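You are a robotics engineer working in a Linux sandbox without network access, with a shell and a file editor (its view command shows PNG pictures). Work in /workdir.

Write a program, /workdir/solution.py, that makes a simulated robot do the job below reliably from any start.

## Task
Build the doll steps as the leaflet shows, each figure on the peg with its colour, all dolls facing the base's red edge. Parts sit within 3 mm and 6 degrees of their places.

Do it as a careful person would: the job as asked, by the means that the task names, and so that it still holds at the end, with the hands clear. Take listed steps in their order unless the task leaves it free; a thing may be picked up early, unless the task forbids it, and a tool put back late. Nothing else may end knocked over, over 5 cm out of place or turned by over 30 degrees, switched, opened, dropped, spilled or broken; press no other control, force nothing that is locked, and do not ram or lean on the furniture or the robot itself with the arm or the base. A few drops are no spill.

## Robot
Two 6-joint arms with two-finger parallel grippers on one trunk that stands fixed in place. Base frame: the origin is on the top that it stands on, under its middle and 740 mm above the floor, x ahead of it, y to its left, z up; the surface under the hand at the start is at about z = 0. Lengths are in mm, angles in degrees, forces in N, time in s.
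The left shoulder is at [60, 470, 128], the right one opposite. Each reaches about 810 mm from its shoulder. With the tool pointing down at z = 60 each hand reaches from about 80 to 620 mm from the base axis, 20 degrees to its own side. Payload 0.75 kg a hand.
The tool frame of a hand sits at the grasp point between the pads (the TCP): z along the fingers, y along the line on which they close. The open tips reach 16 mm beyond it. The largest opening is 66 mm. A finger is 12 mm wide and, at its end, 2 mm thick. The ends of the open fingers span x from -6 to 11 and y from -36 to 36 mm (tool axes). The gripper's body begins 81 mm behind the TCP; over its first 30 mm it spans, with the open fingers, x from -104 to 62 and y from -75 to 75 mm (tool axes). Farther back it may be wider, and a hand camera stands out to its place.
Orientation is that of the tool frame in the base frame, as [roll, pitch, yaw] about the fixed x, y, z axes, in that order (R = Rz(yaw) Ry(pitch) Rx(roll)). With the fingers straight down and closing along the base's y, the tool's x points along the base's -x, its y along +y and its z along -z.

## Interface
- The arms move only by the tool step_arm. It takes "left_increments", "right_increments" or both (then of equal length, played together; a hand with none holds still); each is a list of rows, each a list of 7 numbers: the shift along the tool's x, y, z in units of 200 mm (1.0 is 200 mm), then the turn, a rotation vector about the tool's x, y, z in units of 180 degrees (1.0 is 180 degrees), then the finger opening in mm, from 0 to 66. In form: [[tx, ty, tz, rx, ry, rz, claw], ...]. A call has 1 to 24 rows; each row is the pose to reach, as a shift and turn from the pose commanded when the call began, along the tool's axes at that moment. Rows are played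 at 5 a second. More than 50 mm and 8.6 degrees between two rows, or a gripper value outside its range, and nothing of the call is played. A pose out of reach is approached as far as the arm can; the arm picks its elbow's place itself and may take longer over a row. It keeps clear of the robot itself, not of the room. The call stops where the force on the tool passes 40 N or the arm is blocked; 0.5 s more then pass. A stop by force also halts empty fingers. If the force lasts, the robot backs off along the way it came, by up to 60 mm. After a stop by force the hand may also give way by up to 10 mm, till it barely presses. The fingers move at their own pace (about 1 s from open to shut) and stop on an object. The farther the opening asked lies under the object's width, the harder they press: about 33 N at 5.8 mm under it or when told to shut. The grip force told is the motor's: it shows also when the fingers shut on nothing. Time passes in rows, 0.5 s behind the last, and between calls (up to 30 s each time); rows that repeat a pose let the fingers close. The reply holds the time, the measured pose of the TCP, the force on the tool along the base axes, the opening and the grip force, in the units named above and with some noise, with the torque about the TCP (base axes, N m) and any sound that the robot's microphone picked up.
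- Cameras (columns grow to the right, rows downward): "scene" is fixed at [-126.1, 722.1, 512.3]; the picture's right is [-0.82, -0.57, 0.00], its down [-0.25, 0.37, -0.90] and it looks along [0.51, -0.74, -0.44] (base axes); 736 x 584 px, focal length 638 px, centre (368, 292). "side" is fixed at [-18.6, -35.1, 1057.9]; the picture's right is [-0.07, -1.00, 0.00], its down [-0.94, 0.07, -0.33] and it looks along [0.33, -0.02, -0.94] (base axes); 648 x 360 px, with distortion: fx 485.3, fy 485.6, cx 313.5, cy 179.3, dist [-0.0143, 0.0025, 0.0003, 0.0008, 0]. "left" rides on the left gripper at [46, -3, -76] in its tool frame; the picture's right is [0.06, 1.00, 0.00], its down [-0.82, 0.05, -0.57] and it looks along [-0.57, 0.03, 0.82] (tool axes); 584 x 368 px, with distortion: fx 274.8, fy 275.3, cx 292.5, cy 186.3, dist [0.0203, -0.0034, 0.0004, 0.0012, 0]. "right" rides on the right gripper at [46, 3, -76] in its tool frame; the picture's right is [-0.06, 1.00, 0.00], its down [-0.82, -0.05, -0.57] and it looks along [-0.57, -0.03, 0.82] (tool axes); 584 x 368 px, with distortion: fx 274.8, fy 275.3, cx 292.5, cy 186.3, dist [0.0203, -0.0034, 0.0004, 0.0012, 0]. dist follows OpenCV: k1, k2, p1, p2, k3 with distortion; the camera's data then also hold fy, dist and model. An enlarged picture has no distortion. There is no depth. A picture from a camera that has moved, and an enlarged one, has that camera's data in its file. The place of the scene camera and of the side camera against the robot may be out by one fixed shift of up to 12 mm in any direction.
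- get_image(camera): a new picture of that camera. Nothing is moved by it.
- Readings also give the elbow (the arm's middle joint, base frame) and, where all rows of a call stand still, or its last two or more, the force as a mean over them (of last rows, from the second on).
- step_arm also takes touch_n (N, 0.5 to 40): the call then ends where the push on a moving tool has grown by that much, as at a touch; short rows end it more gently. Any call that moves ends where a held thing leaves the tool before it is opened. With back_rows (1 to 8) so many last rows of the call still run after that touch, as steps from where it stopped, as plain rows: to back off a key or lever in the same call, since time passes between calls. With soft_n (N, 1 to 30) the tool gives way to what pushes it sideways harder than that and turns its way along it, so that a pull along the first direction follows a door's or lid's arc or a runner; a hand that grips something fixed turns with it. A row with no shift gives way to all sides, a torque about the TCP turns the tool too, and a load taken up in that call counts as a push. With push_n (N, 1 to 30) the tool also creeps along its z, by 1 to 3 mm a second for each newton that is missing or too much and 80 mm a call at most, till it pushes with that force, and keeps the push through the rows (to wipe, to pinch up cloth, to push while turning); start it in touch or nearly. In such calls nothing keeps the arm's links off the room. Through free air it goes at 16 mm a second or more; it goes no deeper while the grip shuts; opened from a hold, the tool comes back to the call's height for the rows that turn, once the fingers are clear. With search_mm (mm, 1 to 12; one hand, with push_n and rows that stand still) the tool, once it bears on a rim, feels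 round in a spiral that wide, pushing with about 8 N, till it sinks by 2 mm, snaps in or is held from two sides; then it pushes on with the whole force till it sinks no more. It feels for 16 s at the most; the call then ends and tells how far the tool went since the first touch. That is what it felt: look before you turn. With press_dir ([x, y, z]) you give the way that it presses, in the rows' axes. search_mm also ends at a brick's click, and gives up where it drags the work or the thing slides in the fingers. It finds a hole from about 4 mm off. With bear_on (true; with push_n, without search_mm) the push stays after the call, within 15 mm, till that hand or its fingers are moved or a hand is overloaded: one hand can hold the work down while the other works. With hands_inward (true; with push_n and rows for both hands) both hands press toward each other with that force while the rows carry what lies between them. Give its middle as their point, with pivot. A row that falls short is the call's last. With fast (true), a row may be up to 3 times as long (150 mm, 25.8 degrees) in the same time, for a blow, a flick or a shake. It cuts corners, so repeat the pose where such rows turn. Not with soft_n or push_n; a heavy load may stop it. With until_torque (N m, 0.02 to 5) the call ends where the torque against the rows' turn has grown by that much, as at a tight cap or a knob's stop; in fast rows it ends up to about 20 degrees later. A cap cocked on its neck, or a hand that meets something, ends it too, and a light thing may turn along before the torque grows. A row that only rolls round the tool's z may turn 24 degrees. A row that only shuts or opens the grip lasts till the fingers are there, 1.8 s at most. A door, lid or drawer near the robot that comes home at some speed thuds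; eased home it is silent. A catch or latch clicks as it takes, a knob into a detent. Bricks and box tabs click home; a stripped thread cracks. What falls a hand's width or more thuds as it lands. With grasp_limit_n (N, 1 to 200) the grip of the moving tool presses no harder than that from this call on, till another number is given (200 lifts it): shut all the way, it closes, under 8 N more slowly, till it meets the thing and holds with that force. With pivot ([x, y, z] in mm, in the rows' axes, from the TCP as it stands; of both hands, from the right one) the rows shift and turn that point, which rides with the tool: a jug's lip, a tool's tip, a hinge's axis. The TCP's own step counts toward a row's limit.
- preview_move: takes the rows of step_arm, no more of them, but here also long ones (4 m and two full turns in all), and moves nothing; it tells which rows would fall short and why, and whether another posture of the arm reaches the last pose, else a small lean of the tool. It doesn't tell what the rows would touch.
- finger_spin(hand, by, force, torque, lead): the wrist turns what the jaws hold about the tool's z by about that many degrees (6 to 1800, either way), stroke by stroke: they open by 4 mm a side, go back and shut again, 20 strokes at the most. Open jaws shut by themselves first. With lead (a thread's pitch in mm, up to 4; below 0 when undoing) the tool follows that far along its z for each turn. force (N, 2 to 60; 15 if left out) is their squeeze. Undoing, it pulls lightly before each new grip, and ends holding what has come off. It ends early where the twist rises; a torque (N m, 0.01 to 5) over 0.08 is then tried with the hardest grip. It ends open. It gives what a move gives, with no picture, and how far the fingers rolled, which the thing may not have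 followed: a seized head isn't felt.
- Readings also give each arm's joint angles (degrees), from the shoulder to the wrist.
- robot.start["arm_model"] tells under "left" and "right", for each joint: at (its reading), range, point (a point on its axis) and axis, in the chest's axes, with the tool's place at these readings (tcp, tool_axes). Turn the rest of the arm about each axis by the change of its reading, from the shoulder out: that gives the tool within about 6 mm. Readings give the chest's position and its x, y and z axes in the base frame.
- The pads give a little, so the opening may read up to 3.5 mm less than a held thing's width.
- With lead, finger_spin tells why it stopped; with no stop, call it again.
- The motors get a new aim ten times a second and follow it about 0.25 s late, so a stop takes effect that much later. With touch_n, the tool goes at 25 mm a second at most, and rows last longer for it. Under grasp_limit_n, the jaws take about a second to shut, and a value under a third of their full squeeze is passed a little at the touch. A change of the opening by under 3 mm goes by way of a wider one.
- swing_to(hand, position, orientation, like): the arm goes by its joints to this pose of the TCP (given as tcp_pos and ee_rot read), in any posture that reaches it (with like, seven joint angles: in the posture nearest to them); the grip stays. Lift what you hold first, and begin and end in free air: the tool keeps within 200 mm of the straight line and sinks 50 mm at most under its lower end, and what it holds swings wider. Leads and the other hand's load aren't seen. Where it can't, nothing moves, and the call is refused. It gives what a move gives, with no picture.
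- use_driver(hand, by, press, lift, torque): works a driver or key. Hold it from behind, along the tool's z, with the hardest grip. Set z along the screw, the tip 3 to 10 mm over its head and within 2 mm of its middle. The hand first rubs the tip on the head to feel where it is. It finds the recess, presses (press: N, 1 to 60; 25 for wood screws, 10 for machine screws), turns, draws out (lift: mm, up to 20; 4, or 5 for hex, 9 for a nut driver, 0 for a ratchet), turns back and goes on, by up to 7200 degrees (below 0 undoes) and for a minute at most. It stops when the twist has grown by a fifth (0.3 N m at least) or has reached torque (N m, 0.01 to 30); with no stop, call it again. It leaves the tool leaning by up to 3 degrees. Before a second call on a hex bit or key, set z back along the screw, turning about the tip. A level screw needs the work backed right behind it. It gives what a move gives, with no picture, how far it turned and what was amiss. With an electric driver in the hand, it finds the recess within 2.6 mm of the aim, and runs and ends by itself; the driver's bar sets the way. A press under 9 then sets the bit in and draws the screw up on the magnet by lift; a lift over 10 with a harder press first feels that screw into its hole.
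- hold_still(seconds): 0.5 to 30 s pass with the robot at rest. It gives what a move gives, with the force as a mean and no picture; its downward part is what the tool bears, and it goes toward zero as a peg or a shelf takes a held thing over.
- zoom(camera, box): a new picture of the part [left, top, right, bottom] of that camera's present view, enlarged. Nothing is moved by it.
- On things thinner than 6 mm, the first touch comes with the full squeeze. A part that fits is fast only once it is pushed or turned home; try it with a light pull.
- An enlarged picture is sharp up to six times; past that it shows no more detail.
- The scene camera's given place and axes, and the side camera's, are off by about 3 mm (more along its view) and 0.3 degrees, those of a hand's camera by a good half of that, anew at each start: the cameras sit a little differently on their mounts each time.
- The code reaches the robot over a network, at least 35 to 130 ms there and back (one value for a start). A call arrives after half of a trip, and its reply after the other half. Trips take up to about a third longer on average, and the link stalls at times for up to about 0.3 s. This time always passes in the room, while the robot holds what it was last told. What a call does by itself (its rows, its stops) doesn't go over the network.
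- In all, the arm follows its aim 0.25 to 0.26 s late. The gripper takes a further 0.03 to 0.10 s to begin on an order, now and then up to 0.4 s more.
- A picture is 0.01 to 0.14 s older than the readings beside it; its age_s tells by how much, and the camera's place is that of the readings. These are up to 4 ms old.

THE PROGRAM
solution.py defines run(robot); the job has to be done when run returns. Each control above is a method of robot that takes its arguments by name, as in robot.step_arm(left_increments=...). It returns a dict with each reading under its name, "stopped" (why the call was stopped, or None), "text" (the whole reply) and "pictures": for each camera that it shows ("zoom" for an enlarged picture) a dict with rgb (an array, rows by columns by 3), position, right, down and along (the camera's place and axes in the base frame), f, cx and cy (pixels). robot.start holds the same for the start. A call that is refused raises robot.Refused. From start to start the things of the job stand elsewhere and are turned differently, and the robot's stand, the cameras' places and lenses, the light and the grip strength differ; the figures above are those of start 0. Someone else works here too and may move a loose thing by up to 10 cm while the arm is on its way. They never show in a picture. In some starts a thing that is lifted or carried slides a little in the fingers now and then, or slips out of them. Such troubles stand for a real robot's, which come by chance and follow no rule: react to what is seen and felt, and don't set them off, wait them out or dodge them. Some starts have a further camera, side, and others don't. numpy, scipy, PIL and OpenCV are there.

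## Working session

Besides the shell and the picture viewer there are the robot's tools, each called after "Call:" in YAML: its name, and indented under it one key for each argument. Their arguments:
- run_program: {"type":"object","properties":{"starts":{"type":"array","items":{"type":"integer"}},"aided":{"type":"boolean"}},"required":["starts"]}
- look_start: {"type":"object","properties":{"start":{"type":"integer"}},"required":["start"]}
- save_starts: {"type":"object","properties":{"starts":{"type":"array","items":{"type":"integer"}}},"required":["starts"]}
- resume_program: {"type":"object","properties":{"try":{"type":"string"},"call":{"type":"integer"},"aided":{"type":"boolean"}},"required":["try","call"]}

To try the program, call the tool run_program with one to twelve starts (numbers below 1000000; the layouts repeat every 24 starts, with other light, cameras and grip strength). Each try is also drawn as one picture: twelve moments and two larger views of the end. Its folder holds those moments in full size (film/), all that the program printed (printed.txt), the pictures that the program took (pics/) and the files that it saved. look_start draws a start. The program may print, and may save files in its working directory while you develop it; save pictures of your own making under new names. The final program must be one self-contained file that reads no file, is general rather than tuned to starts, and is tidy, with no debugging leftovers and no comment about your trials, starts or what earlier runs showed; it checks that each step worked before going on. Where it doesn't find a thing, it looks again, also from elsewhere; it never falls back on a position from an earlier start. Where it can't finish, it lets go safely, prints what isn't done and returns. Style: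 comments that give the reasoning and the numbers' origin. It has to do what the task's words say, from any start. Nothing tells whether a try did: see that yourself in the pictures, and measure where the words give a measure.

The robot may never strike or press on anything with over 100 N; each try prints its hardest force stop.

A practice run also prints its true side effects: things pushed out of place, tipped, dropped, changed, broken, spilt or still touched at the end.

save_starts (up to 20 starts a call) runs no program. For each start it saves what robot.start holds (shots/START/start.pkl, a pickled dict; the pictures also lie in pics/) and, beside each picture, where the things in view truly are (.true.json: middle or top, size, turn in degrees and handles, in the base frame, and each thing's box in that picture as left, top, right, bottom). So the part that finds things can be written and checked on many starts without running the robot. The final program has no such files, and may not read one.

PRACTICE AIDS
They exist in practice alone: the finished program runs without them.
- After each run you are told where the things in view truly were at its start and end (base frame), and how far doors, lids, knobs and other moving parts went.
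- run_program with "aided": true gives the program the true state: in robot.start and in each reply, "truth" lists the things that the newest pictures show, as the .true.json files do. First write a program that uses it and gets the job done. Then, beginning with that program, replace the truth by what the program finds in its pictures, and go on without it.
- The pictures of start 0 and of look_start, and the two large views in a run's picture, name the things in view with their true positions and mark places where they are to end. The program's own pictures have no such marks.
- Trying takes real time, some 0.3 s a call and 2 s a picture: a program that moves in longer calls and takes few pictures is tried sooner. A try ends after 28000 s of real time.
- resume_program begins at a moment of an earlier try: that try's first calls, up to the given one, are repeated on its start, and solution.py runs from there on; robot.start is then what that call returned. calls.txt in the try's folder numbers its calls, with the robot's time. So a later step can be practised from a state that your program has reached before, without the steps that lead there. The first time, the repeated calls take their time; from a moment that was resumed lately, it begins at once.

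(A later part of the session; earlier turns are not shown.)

```bash
cd /workdir; cat src/f_eyes.py src/f_find.py
```

```text
from e_parts import *
from c_arm import *

WHOLE = (0, 0, 584, 368)
# Corners of a finger and of its carriage, 1 mm too large; y counts from the pad.
FINGER_HULLS = ([(11, -0.8, 17), (-5, -0.8, 17), (-15, -0.8, -55), (22, -0.8, -66), (11, 3.5, 17), (31, 22, -48)],
                [(31.5, 6, -47.5), (31.5, 36, -47.5), (22, 6, -66), (22, 50, -66)])


def camera_pose(picture):
    u, _, v = np.linalg.svd(np.array([picture["right"], picture["down"], picture["along"]]).T)
    return pose(u @ v, picture["position"])


class Eyes:
    """The two hand cameras, and what their pictures have told about the arms' errors.

    The readings are up to 6 degrees off, but mostly by fixed amounts per joint. A Kalman
    filter learns these, with the tray's place, from every picture that shows the tray.
    """

    def __init__(self, robot, arms, tray):
        self.robot, self.arms, self.tray = robot, arms, tray
        self.mount = {a: inv(a.reading) @ camera_pose(robot.start["pictures"][a.name]) for a in arms}
        self.gain = {a: np.ones(3, np.float32) for a in arms}
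        self.state = np.zeros(51)
        self.doubt = np.diag(np.r_[ARM_SPREAD, ARM_SPREAD, 30, 30, 4 * DEG] ** 2)

    def snap(self, arm, around=None):
        """A picture of the whole view or of the part round some points; zoom undoes the lens."""
        box = np.array(WHOLE, float)
        if around is not None:
            X = apply(inv(arm.hand.T @ self.mount[arm]), around)
            pixels = np.clip(278 * X[:, :2] / np.maximum(X[:, 2:], 1) + box[2:] / 2, 0, box[2:])
            # Pictures are sharp up to six times; more than four adds little but lag to the fit.
            half = box[2:] / 2 * np.clip(max(np.ptp(pixels, axis=0) / box[2:]), 0.25, 1)
            middle = np.clip((pixels.min(0) + pixels.max(0)) / 2, half, box[2:] - half)
            box = np.clip(np.r_[middle - half, middle + half], 0, np.tile(box[2:], 2))
        return self.view(arm, self.robot.zoom(camera=arm.name, box=box.tolist())["pictures"]["zoom"], arm.width)

    def view(self, arm, picture, width, mind_other=True):
        view = View(picture, arm.hand, small(arm.errors[6:12]) @ self.mount[arm])
        view.arm, view.q = arm, arm.q
        view.gain = self.gain[arm].copy(); TRACE
        view.rgb *= self.gain[arm]
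        # The hand's own fingers and their carriages, and the other arm, hide things.
        for k, corners in product((-1, 1), FINGER_HULLS):
            view.hide(apply(inv(view.mount), [(x, k * (width / 2 + y), z) for x, y, z in corners]))
        other = self.arms[arm is self.arms[0]]
        balls = other.balls(other.q, other.width)
        mask = view.free.astype(np.uint8)
        for X, radius in zip(apply(inv(view.camera), balls[:, :3]), balls[:, 3] + 3):
            if mind_other and X[2] > radius and np.linalg.norm(X[:2]) < 1.5 * X[2] + 2 * radius:
                cv2.circle(mask, np.rint(view.project(X)).astype(int).tolist(),
                           int(view.f * radius * np.linalg.norm(X) / X[2] ** 2), 0, -1)
        view.free = mask > 0
        return view

    def predict(self, view, state):
        """For that state, the hand's pose that puts the camera right against the tray."""
        errors = state[:24] if view.arm is self.arms[0] else state[24:48]
        camera = view.arm.true(view.q, errors) @ small(errors[6:12]) @ self.mount[view.arm]
        moved = flat(*(state[48:50] - self.state[48:50]), 0, state[50] - self.state[50])
        return self.tray.T @ inv(moved) @ inv(self.tray.T) @ camera @ inv(view.mount)

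    def prior(self, view):
        """The hand's expected pose, how it depends on the state, and its covariance."""
        tool = self.predict(view, self.state)
        J = np.zeros((6, 51))
        first = 24 * self.arms.index(view.arm)
        for i in [*range(first, first + 24), 48, 49, 50]:
            J[:, i] = six(inv(tool) @ self.predict(view, self.state + 1e-5 * np.eye(51)[i])) / 1e-5
        # What the model leaves unexplained is about 1 mm and a quarter degree.
        doubt = J @ self.doubt @ J.T
        return tool, J, doubt + np.diag(spread(1.0, 0.25) ** 2 + 0.01 * np.diag(doubt))

    def learn(self, view, covariance):
        """Takes the fitted pose of the view's hand, with its covariance, into the filter."""
        tool, J, doubt = self.prior(view)
        gain = self.doubt @ J.T @ np.linalg.inv(doubt)
        step = gain @ six(inv(tool) @ view.hand.T)
        self.doubt = self.doubt + gain @ (covariance - doubt) @ gain.T
        self.state = self.state + step
        self.arms[0].errors, self.arms[1].errors = self.state[:24], self.state[24:48]
        before, self.tray.local = self.tray.T, self.tray.T @ flat(step[48], step[49], 0, step[50])
        view.hand.local = self.tray.T @ inv(before) @ view.hand.T

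    def locate(self, views, free, tracked, scene, wide=True, learn=True):
        """fit() with the hands free as well. Poses that the pictures don't bear out stay as they were."""
        hands = {v.hand: v for v in views}
        roots = {hand: np.linalg.cholesky(self.prior(v)[2]) for hand, v in hands.items()}
        before = {b: b.local for b in [*hands, *free]}
        result = fit(views, {**roots, **free}, tracked, scene, wide)
        for body, local in before.items():
            parts = [b for b in tracked if b.rides_on(body) or body in hands]
            if sum(result.seen[b] * (result.support[b] - 0.35) for b in parts) < 3:
                body.local = local
        if learn and len(hands) == 1 and result.found > 0.5 and result.shows(self.tray, 0.4, 30):
            self.learn(views[0], result.covariance[:6, :6])
        for arm in self.arms:
            if arm.hand in hands:
                arm.rest = inv(arm.true(arm.q, arm.errors)) @ arm.hand.T
            else:
                arm.hand.local = arm.tool(arm.q)
        return result
from f_eyes import *


# --------------------------------------------------------------------------------------
# Finding a part anew. Each pixel gives the odds that it shows a certain paint rather than
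# what is known to lie behind it; a pose is as good as the odds summed over the part's skin.
# --------------------------------------------------------------------------------------
def colour_code(rgb):
    """One of 32 x 32 x 32 cells, on a root scale so that dark colours are told apart too."""
    k = (np.sqrt(np.clip(rgb, 0, 255)) * 2).astype(int)
    return (k[..., 0] * 32 + k[..., 1]) * 32 + k[..., 2]


def colour_shares(codes):
    counts = np.bincount(codes, minlength=32 ** 3).astype(np.float32).reshape(32, 32, 32)
    return gaussian_filter(counts, 0.6).ravel() / (len(codes) + 1)


@cache
def paint_table():
    """For each paint, the log share of each colour cell under light of all strengths."""
    rng, n, table = np.random.default_rng(0), 40000, []
    for colour in COLOURS:
        light = np.exp(rng.normal(-0.45, 0.32, (n, 1)) + rng.normal(0, 0.025, (n, 3)))
        # The wooden table throws warm light on things, and gloss adds white.
        light *= np.exp(rng.exponential(0.08, (n, 1)) * [1, 0.1, -1.2])
        table.append(colour_shares(colour_code(np.hypot(colour, rng.lognormal(3.3, 0.8, (n, 1))) * light)))
    table[HEAD] = 0.6 * table[HEAD] + 0.4 * table[SKIN]
    return np.log(np.array(table) + 1e-6)


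class Evidence:
    """A view, held against the scene that is known to be in it.

    The colours to expect of each surface are counted in the view itself, which allows for shadows
    and clutter. A part that fills much of the view would count as usual; then the paints serve.
    """

    def __init__(self, view, scene, fills=False):
        self.view, self.camera = view, view.camera
        width, height = view.size
        grid = np.stack(np.meshgrid(np.arange(1.5, width + 2, 4), np.arange(1.5, height + 2, 4)), -1)
        depth, label, _ = cast(scene, self.camera[:3, 3], view.rays(grid.reshape(-1, 2)) @ self.camera[:3, :3].T)

        def enlarged(cells):
            return np.kron(cells.reshape(grid.shape[:2]), np.ones((4, 4), cells.dtype))[:height, :width]

        self.depth, self.code, label = enlarged(np.minimum(depth, 1e4)), colour_code(view.rgb), enlarged(label)
        expected = np.full(self.code.shape, 2e-5)
        for paint in np.unique(label[view.free]):
            region = label == paint
            shares = np.exp(paint_table()[paint]) if fills else colour_shares(self.code[region & view.free])
            # The scene is a few pixels out, so near a border either side's colours are expected.
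            region = cv2.dilate(region.astype(np.uint8), np.ones((7, 7))) > 0
            expected[region] = np.maximum(expected[region], shares[self.code[region]])
        self.expected = np.log(expected)

    def odds(self, paint, row, column):
        return np.clip(paint_table()[paint, self.code[row, column]] - self.expected[row, column], -2, 3)

    def score(self, shape, R, p, count=150):
        """For many poses: the odds summed over the skin that shows, and the share of it that does."""
        points, paint, normal = (a[:count] for a in shape.skin)
        turn = (self.camera[:3, :3].T @ R).transpose(0, 2, 1)
        X = points @ turn + apply(inv(self.camera), p)[:, None]
        far = np.linalg.norm(X, axis=2)
        pixels = self.view.project(X)
        column, row = np.rint(np.clip(pixels, 0, self.view.size - 1)).astype(int).transpose(2, 0, 1)
        shows = self.view.usable(pixels) & (far < self.depth[row, column] + 10)
        # A point counts by the area that it takes up in the picture, and not at all near the outline.
        shows = shows * np.maximum(-1.7 * np.sum(normal @ turn * X, 2) / far - 0.3, 0)
        return np.mean(shows * self.odds(paint, row, column), 1), shows.mean(1)

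    def explain(self, body):
        """Takes a found part's pixels out of the evidence for others."""
        points = apply(inv(self.camera) @ body.T, body.shape.points)
        if points[:, 2].min() > 10:
            self.view = copy(self.view)
            self.view.hide(points)

    def hints(self, paint):
        """Rays toward the pixels that speak for the paint, with their weights."""
        row, column = np.nonzero(self.view.free[::2, ::2] & (self.depth[::2, ::2] < 900))
        weight = self.odds(paint, 2 * row, 2 * column) - 0.8
        keep = weight > 0
        return self.view.rays(2.0 * np.c_[column, row][keep]) @ self.camera[:3, :3].T, weight[keep] ** 2


class Ground:
    """The height of the scene on a 3 mm grid over the work area."""
    FIRST, LAST = np.array([40.0, -640]), np.array([700.0, 600])

    def __init__(self, scene):
        x, y = np.meshgrid(*(np.arange(a, b + 3, 3) for a, b in zip(self.FIRST, self.LAST)), indexing="ij")
        eye = np.array([0, 0, 1e6])
        rays = unit(np.c_[x.ravel(), y.ravel(), 0 * x.ravel()] - eye)
        far, paint, _ = cast(scene, eye, rays)
        heights = np.clip(eye[2] + far * rays[:, 2], 0, 400).reshape(x.shape)
        # A figure sinks over a peg.
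        self.heights = np.where(paint.reshape(x.shape) == PEG, minimum_filter(heights, 5), heights)

    def under(self, xy):
        at = np.rint((np.clip(xy, self.FIRST, self.LAST) - self.FIRST) / 3).astype(int)
        return self.heights[at[..., 0], at[..., 1]]

    def rest(self, shape, R, xy):
        """Where the shape's origin is when, so turned, it rests with its centre over xy."""
        points = shape.balls[:, :3] - shape.centre
        points = points[::len(points) // 150 + 1] @ R.transpose(0, 2, 1)
        # Drawn in a little, so that a part does not seem to rest on what is merely beside it.
        z = np.max(self.under(xy[:, None] + 0.7 * points[..., :2]) - points[..., 2], 1)
        return np.c_[xy, z] - R @ shape.centre


def best_pose(shape, rests, evidence, ground, near=None):
    """The pose that the evidence favours most, its score, and how much of the shape shows.

    rests lists the ways it may lie, as turns about its x and y and how far these may vary.
    near, a point and a distance, limits the search.
    """
    rng = np.random.default_rng(0)
    points, paints, _ = shape.skin
    rests, guesses = np.array(rests, float) * DEG, []

    def turns(x):
        return Rotation.from_euler("ZXY", x[:, 2:5]).as_matrix()

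    def judge(x):
        R = turns(x)
        p = ground.rest(shape, R, x[:, :2])
        score, shown = np.sum([e.score(shape, R, p) for e in evidence], 0)
        allowed = np.all((x[:, :2] > ground.FIRST) & (x[:, :2] < ground.LAST), 1) & (p[:, 2] < 175)
        if near is not None:
            allowed &= np.linalg.norm(x[:, :2] - near[0][:2], axis=1) < near[1]
        return np.where(allowed, score, -10), shown, p

    # First guesses put a random point of the skin on the ray of a pixel that has its paint.
    for paint in np.flatnonzero(np.bincount(paints) > 0.04 * len(paints)):
        hints = [e.hints(paint) for e in evidence]
        weight = np.concatenate([w for _, w in hints])
        if len(weight):
            n = 500
            pick = rng.choice(len(weight), n, p=weight / weight.sum())
            eye = np.vstack([np.tile(e.camera[:3, 3], (len(w), 1)) for e, (_, w) in zip(evidence, hints)])[pick]
            ray = np.vstack([r for r, _ in hints])[pick]
            x = np.c_[np.zeros((n, 2)), rng.uniform(0, 2 * np.pi, n), rests[rng.integers(len(rests), size=n)]]
            R = turns(x)
            point = points[rng.choice(np.flatnonzero(paints == paint), n)]
            offset, height = (R @ (point - shape.centre)[..., None])[..., 0], np.full(n, 30.0)
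            for _ in range(2):
                x[:, :2] = (eye + ray * ((height - eye[:, 2]) / np.minimum(ray[:, 2], -0.05))[:, None] - offset)[:, :2]
                height = (ground.rest(shape, R, x[:, :2]) + (R @ point[..., None])[..., 0])[:, 2]
            guesses.append(x)
    if not guesses:
        return np.eye(4), 0.0, 0.0
    x = np.vstack(guesses)
    # The best of each way of lying then climb on their own, in ever smaller random steps.
    score = judge(x)[0]
    x = np.vstack([x[np.argsort(-np.where(np.all(x[:, 3:] == r, 1), score, -20))[:36 // len(rests)]] for r in rests])
    for size, keep in zip((1, 1, 0.7, 0.5, 0.35, 0.25, 0.15, 0.1, 0.06), (36, 24, 16, 12, 8, 6, 4, 3, 1)):
        steps = np.c_[np.tile([0.16 * shape.radius] * 2 + [0.25], (len(x), 1)), x[:, 5], x[:, 6], 0 * x[:, 5:]]
        children = 300 // len(x) if len(x) > 8 else 30
        trial = x[:, None] + size * steps[:, None] * rng.normal(size=(len(x), children, 7)) * (np.arange(children) > 0)[:, None]
        score = judge(trial.reshape(-1, 7))[0].reshape(len(x), children)
        x = trial[np.arange(len(x)), score.argmax(1)][np.argsort(-score.max(1))[:keep]]
    score, shown, p = judge(x)
    return pose(turns(x)[0], p[0]), score[0], shown[0]


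def facing(doll, view, scene):
    """The turn about its axis that lays the doll's model face on the one in the view, and its doubt.

    The head is unrolled into a map of azimuth and height, on which the turn is a shift.
    """
    azimuth, z = np.meshgrid(np.arange(360) * DEG, np.arange(44.6, 56, 0.3))
    ring = np.sqrt(HEAD_RADIUS ** 2 - (z - HEAD_Z) ** 2)
    out = np.stack([ring * np.sin(azimuth), -ring * np.cos(azimuth), z - HEAD_Z], -1)
    points, eye = apply(doll.T @ shift(0, 0, HEAD_Z), out), view.camera[:3, 3]
    pixels, rays = view.project(apply(inv(view.camera), points)), unit(points - eye)
    free = cast(scene, eye, rays.reshape(-1, 3))[0].reshape(z.shape) > np.linalg.norm(points - eye, axis=2) - 2
    square_on = -np.sum(out @ doll.T[:3, :3].T * rays, 2) / HEAD_RADIUS
    weight = np.clip(3 * square_on - 0.8, 0, 1) * free * view.usable(pixels)
    r, g, b = view.sample(pixels).transpose(2, 0, 1)

    def match(seen, model):
        return np.fft.irfft(np.sum(np.fft.rfft(seen * weight) * np.fft.rfft(model).conj(), 0))

    # Even in shade, skin is yellower than hair by 35 grey levels; low down, the hair mirrors the dress.
    warm = np.clip((r + g - 2 * b - 36) / 10, -1, 1) * (z > 48)
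    score = match(warm, abs(wrap(azimuth)) < HAIRLINE) / np.sum(z[:, 0] > 48)
    # Only the back of the head in view leaves a wide range of turns equally good.
    mean = np.average(np.exp(1j * azimuth[0]), weights=np.exp((score - score.max()) / 2))
    turn, doubt = np.angle(mean), np.sqrt(2 - 2 * min(abs(mean), 1))
    # The eyes, the bindi and the mouth are darker than the skin round them, and sharper marks.
    spots = sum(np.clip(3 * (size - np.hypot(ring * wrap(azimuth - a * DEG), z - h)) + 0.5, 0, 1) for a, h, size in SPOTS)
    light = np.log(g + 10)
    around = [gaussian_filter(x, (5, 10), mode=("nearest", "wrap")) for x in (light * weight, weight)]
    score = match(around[0] / (around[1] + 1e-6) - light, spots) / spots.sum()
    score = np.where(abs(wrap(azimuth[0] - turn)) < 10 * DEG + doubt, score, 0)
    TRACE("facing", doll.name, turn / DEG, doubt / DEG, float(score.max()))
    if score.max() > 0.15:
        return np.angle(np.sum(np.maximum(score - 0.7 * score.max(), 0) * np.exp(1j * azimuth[0]))), 1.5 * DEG
    return turn, max(doubt, 3 * DEG)
```

```bash
cd /workdir; cat src/g_bench.py src/i_hands.py
```

```text
from f_find import *


class NoWay(Trouble):
    """A move could not be planned; nothing has moved."""


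def down(p, heading=0.0, tilt=0.0):
    """A tool pose with the fingers tilted from straight down toward the heading (degrees).

    The camera is then on the near side, beneath the hand, and looks the same way.
    """
    return pose(rot_z(heading * DEG) @ rot_y(np.pi - tilt * DEG), p)


class Bench:
    """What stands where, and the moves that keep clear of it."""

    def __init__(self, robot):
        self.arms = self.left, self.right = Arm(robot, "left"), Arm(robot, "right")
        self.room, self.tray = Body("room", room_shape(), np.eye(4)), Body("tray", tray_shape(), np.eye(4))
        self.eyes = Eyes(robot, self.arms, self.tray)
        # Things can be seen and hit; a fog is only a space in which something unseen may stand.
        self.things, self.fog = [], []
        self.rng = np.random.default_rng(0)

    def other(self, arm):
        return self.arms[arm is self.left]

    def balls(self, arm, q, width):
        balls = arm.balls(q, width)
        if arm.held:
            load = arm.held.shape.balls
            balls = np.vstack([balls, np.c_[apply(arm.tool(q) @ arm.held.local, load[:, :3]), load[:, 3]]])
        return balls

    def room_for(self, balls, ignore=()):
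        """Each ball's distance from the nearest thing that stands about, up to 40 mm."""
        points, radius = balls[..., :3].reshape(-1, 3), balls[..., 3].ravel()
        least = np.full(len(points), 40.0)
        for body in [self.room, *self.things, *self.fog]:
            if body not in ignore and not any(body is a.held for a in self.arms):
                p = apply(inv(body.T), points)
                beyond = np.maximum(body.shape.lo - p, p - body.shape.hi).max(1)
                i = np.flatnonzero(beyond - radius < least)
                if len(i):
                    least[i] = np.minimum(least[i], body.shape.distance(p[i]) - radius[i])
        return least.reshape(balls.shape[:-1])

    def apart(self, arm, balls):
        """Each ball's distance from the other arm, less 15 mm for both arms' errors and the robot's guard."""
        other = self.other(arm)
        theirs = self.balls(other, other.q, other.width)
        nearest = (cdist(balls[..., :3].reshape(-1, 3), theirs[:, :3]) - theirs[:, 3]).min(1)
        return nearest.reshape(balls.shape[:-1]) - balls[..., 3] - 15

    def clearance(self, arm, path, width):
        """For each set of readings, how far the arm and its load keep from everything else."""
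        balls = np.array([self.balls(arm, q, width) for q in path])
        return np.minimum(self.room_for(balls), self.apart(arm, balls)).min(1)

    def reach(self, arm, poses, width, ignore=()):
        """The empty hand's least clearance over these poses; far below zero if one is out of reach.

        Only the fingertips are placed to a millimetre, so all else counts as 3 mm thicker.
        """
        path = []
        for T in poses:
            path.append(arm.solve(T, spare=3))
            if path[-1] is None or np.max(abs(path[-1] - path[0])) > 60 * DEG:
                return -100.0
        balls = np.array([arm.balls(q, width) for q in path])
        return np.min(self.room_for(balls, ignore) - 3 * (balls[..., 3] > 3))

    def route(self, arm, goal, width):
        """Readings to pass on the way to the goal: straight, over the top, or by a random detour."""
        ends = np.array([arm.q, goal])
        at_ends = self.clearance(arm, ends, width)
        if at_ends[1] < 0:
            raise NoWay(f"no room for the {arm.name} arm")

        def steps(change):
            """A change of the joints, in steps that move the hand by 12 mm at the most."""
            return np.linalg.norm(change * [1, 1, 0.8, 0.4, 0.4, 0.25], axis=-1) / (1.2 * DEG)

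        def clear(stops, margin):
            path = np.vstack([np.linspace(a, b, int(steps(b - a)) + 2)[1:] for a, b in zip(stops, stops[1:])])
            # Near an end that is itself tight, less room will do.
            need = np.minimum(margin, np.min(at_ends - 2 + margin / 12 * steps(path[:, None] - ends), 1))
            return all(np.all(self.clearance(arm, path[k::6], width) >= need[k::6])
                       for k in (3, 0, 5, 1, 4, 2) if k < len(path))

        def above(q, height):
            for back in (0, 0.5, 1):
                T = arm.tool(q)
                inward = unit(arm.shoulder - T[:3, 3]) * [1, 1, 0] * back * height
                raised = arm.solve(shift(*inward) @ shift(0, 0, height) @ T)
                if raised is not None and np.max(abs(raised - q)) < 70 * DEG:
                    return raised
            return q

        def detour(margin):
            """Grows a tree of free moves from each end, mostly upward, till the two can be joined."""
            trees = [[ends[0]]], [[goal]]
            for k in range(160):
                aim = ends[0] + self.rng.uniform() * (goal - ends[0])
                aim = np.clip(aim + self.rng.normal([0, -20, 5, 0, 0, 0], [20, 20, 25, 30, 25, 50]) * DEG, LOWEST, HIGHEST)
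                way = min(trees[k % 2], key=lambda w: steps(w[-1] - aim))
                way = [*way, way[-1] + (aim - way[-1]) * min(1, self.rng.uniform(5, 25) / steps(aim - way[-1]))]
                if clear(way[-2:], margin):
                    trees[k % 2].append(way)
                    back = min(trees[1 - k % 2], key=lambda w: steps(w[-1] - way[-1]))
                    if clear([way[-1], back[-1]], margin):
                        return (way + back[::-1])[::-1 if k % 2 else 1]
            return None

        for margin in (22, 11):
            for heights in ((0, 0), (40, 40), (100, 30), (30, 100), (110, 110), (190, 60), (60, 190), (190, 190)):
                stops = [ends[0], *(above(q, h) for q, h in zip(ends, heights) if h), goal]
                if clear(stops, margin):
                    return stops[1:]
            stops = detour(margin)
            if stops:
                for k in range(len(stops) - 2, 0, -1):
                    if clear([stops[k - 1], stops[k + 1]], margin):
                        del stops[k]
                TRACE("detour", arm.name, margin, len(stops))
                return stops[1:]
        raise NoWay(f"no clear way for the {arm.name} arm")

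    def park(self, arm, pushy=True):
        self.travel(arm, down((270, arm.shoulder[1] * 0.92, 270)), OPEN, pushy)

    def make_room(self, arm, T):
        """Sends the other arm away if it is near where this one is going to work."""
        q = arm.solve(T)
        if q is not None and self.apart(arm, self.balls(arm, q, OPEN)).min() < 15:
            self.park(self.other(arm))

    def travel(self, arm, T, grip=None, pushy=True):
        """A free move to the tool pose T; if pushy, the other arm makes way when it has to."""
        arm.rest = np.eye(4)
        goal = arm.solve(T)
        if goal is None:
            raise NoWay(f"out of the {arm.name} arm's reach")
        width, other = arm.width if grip is None else max(arm.width, grip), self.other(arm)
        try:
            stops = self.route(arm, goal, width)
        except NoWay:
            if not pushy or other.held:
                raise
            self.park(other, False)
            stops = self.route(arm, goal, width)
        path = []
        for a, b in zip([arm.q, *stops], stops):
            fine = np.linspace(a, b, 13)
            poses = [arm.links(q)[2] for q in fine]
            rows = np.cumsum([0] + [max(np.divide(gap(A, B), (38, 7))) + 1e-9 for A, B in zip(poses, poses[1:])])
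            # Short rows at both ends of a leg ease the hand off and in, and keep corners tight.
            n = int(rows[-1] + 2)
            share = np.cumsum(np.minimum(np.minimum(np.arange(n), np.arange(n)[::-1]) + 0.4, 1))
            path += [a + (b - a) * s for s in np.interp(share / share[-1] * rows[-1], rows, np.linspace(0, 1, 13))]
        arm.follow([*path, goal], grip)
        if np.max(abs(arm.q - goal)) > 3 * DEG:
            arm.sync()
            raise Trouble(f"the {arm.name} arm fell short of its goal")

    def line(self, arm, *goals, step=12.0, grip=None, within=None):
        """Straight moves through these tool poses, step mm a row; in free air, to within so many mm."""
        poses = []
        for A, B in zip([arm.hand.T, *goals], goals):
            n = int(max(np.divide(gap(A, B), (step, step / 4)))) + 1
            poses += [between(A, B, (k + 1) / n) for k in range(n)]
        path = [arm.solve(T) for T in poses]
        if any(q is None for q in path) or np.max(abs(np.diff([arm.q, *path], axis=0))) > 25 * DEG:
            raise NoWay(f"out of the {arm.name} arm's reach")
        arm.follow([*path, path[-1]], grip)
        TRACE("line", arm.name, (arm.hand.T - goals[-1])[:3, 3], (arm.q - path[-1]) / DEG, arm.force)
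        if within:
            self.settle(arm, goals[-1], np.zeros((1, 3)), within, within)

    def stiff(self, arm, goal, marks):
        """Readings that put the marks (tool frame) where the goal has them, with the wrist left still.

        The wrist sticks and slips by half a degree, 2 mm at the fingers, so fine moves are left to
        the three large joints. With two marks, the last joint sets the heading.
        """
        q = arm.solve(goal)
        if q is None:
            raise NoWay(f"out of the {arm.name} arm's reach")
        joints, middle = [0, 1, 2, 5][:2 + len(marks)], marks.mean(0)
        q = np.where(abs(q - arm.q) < 0.6 * DEG, arm.q, q)

        def miss(q):
            T = arm.tool(q)
            return np.r_[apply(T, middle) - apply(goal, middle), yaw_of(T @ inv(goal))][:len(joints)]

        for _ in range(2):
            now = miss(q)
            J = np.array([miss(q + 1e-5 * np.eye(6)[j]) - now for j in joints]).T / 1e-5
            q[joints] -= np.linalg.solve(J, now)
        return q

    def settle(self, arm, goal, marks, across, up, hover=0.0):
        """Brings the marks to within across mm sideways and up mm in height of their places.

        With hover, the shoulder stays so many mm short, and turning it alone ends the way.
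        """
        for attempt in range(10):
            q = self.stiff(arm, goal, marks)
            lever = np.linalg.norm((goal[:3, 3] - arm.shoulder)[:2])
            off = apply(arm.tool(np.r_[arm.q[0], q[1], arm.q[2:]]), marks) - apply(goal, marks)
            q[1] -= hover / lever
            high = (apply(arm.hand.T, marks) - apply(goal, marks))[:, 2].mean() - hover
            TRACE("settle", attempt, off[:, :2].ravel(), round(high, 1))
            # A stubborn joint is not worth more than a few tries, so the demand eases.
            ease = max(1, attempt / 4)
            if np.linalg.norm(off[:, :2], axis=1).max() < across * ease and abs(high) < up * ease:
                break
            arm.nudge(q, np.r_[0.5 * across / lever, 0.6 * up / lever, min(across, up) / 500, 0.01, 0.01, across / 200])

    def face(self, arm, points, distances, tilts, prefer=None, ignore=()):
        """Moves the open hand to a near place from which its camera sees the most of these points.

        The fingers fill much of the picture, so the points are aimed at the band above the tips.
        prefer gives an extra cost for a heading (radians). Returns the heading chosen.
        """
        view = self.eyes.view(arm, {"rgb": np.zeros((372, 584, 3)), "f": 280.0, "cx": 293, "cy": 188}, OPEN, False)
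        other = self.other(arm)
        theirs = other.balls(other.q, other.width)
        middle, options = points.mean(0), []
        for heading, tilt, distance in product(range(-180, 180, 15), tilts, distances):
            T = down(middle, heading, tilt) @ shift(*(distance * np.array([0.2, 0, -0.98]) - view.mount[:3, 3]))
            q = arm.solve(T, spare=4)
            room = -1 if q is None else self.clearance(arm, [q], OPEN)[0]
            if room < 18:
                continue
            camera = T @ view.mount
            eye = camera[:3, 3]
            rays, far = unit(points - eye), np.linalg.norm(points - eye, axis=1)
            seen = view.usable(view.project(apply(inv(camera), points)))
            seen &= cast([b for b in self.things if b not in ignore], eye, rays)[0] > far - 8
            along = np.clip((theirs[:, :3] - eye) @ rays.T, 0, far)
            passing = np.linalg.norm(eye + along[..., None] * rays - theirs[:, None, :3], axis=2)
            seen &= np.all(passing > theirs[:, 3:] + 4, axis=0)
            cost = 8 * (1 - seen.mean()) + distance / 100 + 0.4 * np.max(abs(q - arm.q)) + max(30 - room, 0) / 20
            if seen.any():
                options.append((cost + (prefer(heading * DEG) if prefer else 0), T, heading, tilt, distance, seen.mean()))
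        for _, T, heading, *why in sorted(options, key=lambda o: o[0])[:5]:
            TRACE("face", arm.name, heading, why)
            try:
                self.travel(arm, T, OPEN, False)
                return heading * DEG
            except NoWay:
                pass
        raise NoWay(f"no place for the {arm.name} arm to look from")
from g_bench import *

# T is the tool's pose in the part's frame; width is what the shut fingers should read, and they
# come down opened to opening. A round part is first thought of as turned by spin about its axis.
Grasp = namedtuple("Grasp", "cost T width opening spin", defaults=[0.0])
# A part goes depth mm down into its joint, once its marks are within across mm of their places.
# The other hand's camera sees that best when it looks along watch (degrees from the part's x).
Joint = namedtuple("Joint", "depth marks across watch")
JOINTS = {"side": Joint(BASE_TOP - GROOVE_FLOOR, np.array([(0, -81, 0), (0, 81, 0)]), 0.5, None),
          "tread": Joint(12, np.array([(-SIDE_X, PEG_Y, 0), (SIDE_X, PEG_Y, 0)]), 0.7, 90),
          "arch": Joint(7, np.array([(-SIDE_X, 0, -7), (SIDE_X, 0, -7)]), 0.7, 90),
          "doll": Joint(8, np.zeros((1, 3)), 0.6, 0), "pot": Joint(8, np.zeros((1, 3)), 0.6, 0)}
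# The hand comes in from, and goes back by, so many mm along its fingers.
BACK = shift(0, 0, -55)


class Part(Body):
    """A piece of the kit. kind is base, side, tread, arch, doll or pot."""

    def __init__(self, name, kind, shape):
        super().__init__(name, shape, np.eye(4))
        self.kind, self.seated, self.figure = kind, False, kind in ("doll", "pot")
        self.yaw_doubt, self.taken_from = np.pi * (kind == "doll"), None
        # The share of its edge points that a picture has to bear out; black hair hides some.
        self.share = 0.35 if self.figure else 0.6

    @property
    def upright(self):
        return self.T[2, 2] > np.cos(20 * DEG)

    @property
    def middle(self):
        return apply(self.T, self.shape.centre)

    def corners(self, margin=0.0):
        return apply(self.T, list(product(*zip(self.shape.lo - margin, self.shape.hi + margin))))

    def spin(self, angle):
        self.local = self.local @ flat(0, 0, 0, angle)


class Hands(Bench):
    """Looking at, taking and setting down single parts."""

    def usual_doubt(self, part):
        if part.parent in (a.hand for a in self.arms):
            if part.kind == "base":
                return part.doubt(shift(*part.parent.T[:3, 3]), (2, 2, 1), (0.5, 0.5, 4))
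            return part.doubt(part.parent.T, (1.5, 0.7, 1.5), (1.5, 2, 1))
        if part.seated and not part.figure:
            # The joints have half a millimetre of play, in which the upright parts can lean.
            return part.doubt(part.T, (0.3, 0.3, 0.2), (0.6 * (part.kind == "arch"), 0.6 * (part.kind == "side"), 0.1))
        if not part.upright:
            return part.level_doubt(2.5, 4, 1.5, 3)
        return part.level_doubt(2.5, 0) if part.figure else part.level_doubt(1.5, 0.7)

    def measure(self, views, doubts=None):
        """Fits the large parts in view, and those that have a doubt given (None for the usual one)."""
        parts = [b for b in self.things if isinstance(b, Part) and not b.figure]
        free = {b: self.usual_doubt(b) for b in parts if any(in_sight(v, b) for v in views)}
        free.update({b: self.usual_doubt(b) if d is None else d for b, d in (doubts or {}).items()})
        result = self.eyes.locate(views, free, [self.tray, *free], self.things)
        TRACE("fit", views, result)
        return result

    def confirm(self, views, part, doubt=None):
        """Measures the part, which has to be about where it is thought to be."""
        result = self.measure(views, {part: doubt})
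        if not result.shows(part, part.share):
            # It may have slid in the fingers, mostly round the line on which they close, or been nudged.
            held = any(part is a.held for a in self.arms)
            wide = part.doubt(part.parent.T, (5, 1, 5), (4, 10, 3)) if held else 3 * self.usual_doubt(part)
            self.measure(views, {part: wide})
            result = self.measure(views, {part: None})
        if not result.shows(part, part.share):
            raise Trouble(f"the {part.name} is not where it was")
        return result

    def read_face(self, arm, doll):
        """Measures a doll and its heading in an enlarged picture."""
        view = self.eyes.snap(arm, doll.corners(6))
        self.confirm([view], doll)
        if doll.kind == "doll":
            turn, doubt = facing(doll, view, [b for b in self.things if b is not doll])
            # A look at the back of the head does not replace a good one at the face that agrees with it.
            if doubt <= doll.yaw_doubt or abs(turn) > 2 * doubt + doll.yaw_doubt:
                doll.spin(turn)
                doll.yaw_doubt = doubt

    def pick(self, arm, part, grasp):
        """Grips the part, with a look from above it and another from between the fingers."""
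        self.make_room(arm, part.T @ grasp.T)
        self.travel(arm, part.T @ grasp.T @ BACK, grasp.opening)
        self.confirm([self.eyes.snap(arm)], part)
        self.line(arm, part.T @ grasp.T @ shift(0, 0, -22), step=10, within=2.0)
        self.line(arm, part.T @ grasp.T, step=8)
        # Someone may have moved the part while the hand came down.
        self.confirm([self.eyes.snap(arm)], part)
        self.settle(arm, part.T @ grasp.T, np.zeros((1, 3)), 1.2, 1.5)
        TRACE("at grasp", six(inv(part.T @ grasp.T) @ arm.hand.T) / spread(1, 1))
        arm.play([arm.aim], 0)
        arm.play([arm.aim])
        TRACE("width", arm.width)
        if not -4.5 < arm.width - grasp.width < 4.5:
            raise Trouble(f"the fingers missed the {part.name}")
        # Shutting centres the part between the pads.
        aside = apply(inv(arm.hand.T) @ part.T, grasp.T[:3, 3])[1]
        part.put(shift(*-aside * arm.hand.T[:3, 1]) @ part.T, arm.hand)
        arm.held, arm.held_width, part.seated = part, arm.width, False

    def lift(self, arm):
        part = arm.held
        self.line(arm, shift(0, 0, 14) @ arm.hand.T, shift(0, 0, 35) @ arm.hand.T, step=6)
        self.confirm([self.eyes.snap(arm)], part, part.doubt(arm.hand.T, (2, 1, 2), (3, 3, 1)))
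        if part.kind == "doll":
            part.yaw_doubt += 2 * DEG
            self.read_face(arm, part)

    def release(self, arm, parent):
        """Opens by 6 mm a side, which keeps the fingers off the neighbours, and backs off."""
        part, arm.held = arm.held, None
        part.put(part.T, parent)
        arm.play([arm.aim], arm.held_width + 12)
        self.line(arm, arm.hand.T @ shift(0, 0, -20), arm.hand.T @ BACK, step=10)

    def set_down(self, arm, T):
        """Stands or lays the held part on open ground at the pose T."""
        part = arm.held
        self.make_room(arm, T @ inv(part.local))
        self.travel(arm, shift(0, 0, 30) @ T @ inv(part.local))
        self.confirm([self.eyes.snap(arm)], part)
        self.line(arm, shift(0, 0, 7) @ T @ inv(part.local), step=8, within=2.0)
        # The soft joints take up the last millimetre, so the part is down before it is let go.
        self.line(arm, shift(0, 0, -1) @ T @ inv(part.local), step=2.5)
        self.release(arm, self.tray)
        part.put(shift(*(part.T - T)[:2, 3]) @ T, self.tray)
        self.confirm([self.eyes.snap(arm)], part)

    def insert(self, arm, seat):
        """Lowers the held part into its joint, with both cameras on it. seat() is where it belongs."""
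        part, watcher = arm.held, self.other(arm)
        depth, marks, across, watch = JOINTS[part.kind]

        def hand(height):
            return shift(0, 0, height) @ seat() @ inv(part.local)

        def height():
            return (apply(part.T, marks) - apply(seat(), marks))[:, 2].max()

        def sight():
            points = np.vstack([apply(seat(), marks), apply(part.T, marks)])
            points = np.vstack([points + np.array(d) for d in product((-22, 22), (-22, 22), (-5, 25))])
            result = self.confirm([self.eyes.snap(arm), self.eyes.snap(watcher, points)], part)
            TRACE("err", part.name, six(inv(seat()) @ part.T) / spread(1, 1))
            if result.found < 0.45:
                raise Trouble(f"the place for the {part.name} has changed")

        # A tread comes down a little in front of its place, clear of the next step's riser.
        self.make_room(arm, hand(0))
        self.travel(arm, shift(*seat()[:3, 1] * (-8 if part.kind == "tread" else 0)) @ hand(depth + 25))
        rims = np.vstack([apply(seat(), marks) + [0, 0, depth + z] for z in (0, 10)])
        try:
            self.face(watcher, rims, (170, 210, 260, 320), (20, 35, 50, 62), ignore=[part],
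                      prefer=None if watch is None else lambda h: abs(wrap(h - yaw_of(seat()) - watch * DEG)))
        except NoWay:
            print(f"The {part.name} goes in with one camera on it.")
        sight()
        for _ in range(4):
            if self.reach(arm, [hand(depth)], arm.width) < -2:
                raise NoWay(f"the {part.name} sits too crooked in the fingers")
            self.line(arm, hand(depth + 12), hand(depth + 5), step=6)
            for _ in range(3):
                sight()
                before = arm.q
                self.settle(arm, hand(depth), apply(part.local, marks), across, 1.5, hover=4.0)
                if arm.q is before:
                    break
            # The shoulder alone takes the part past the rim; from there the joint guides it.
            lever = np.linalg.norm((arm.hand.T[:3, 3] - arm.shoulder)[:2])
            drop = (height() - depth + 3) / lever
            arm.follow([arm.q + np.eye(6)[1] * drop * share for share in (0.3, 0.6, 0.8, 1)])
            TRACE("entered", six(inv(seat()) @ part.T) / spread(1, 1), arm.force)
            self.line(arm, hand(-1), step=2.5)
            sight()
            if height() < 0.5 * depth:
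                return
            TRACE("BLOCKED")
            self.line(arm, shift(0, 0, 12) @ arm.hand.T, step=5)
        raise Trouble(f"the {part.name} does not go in")
```

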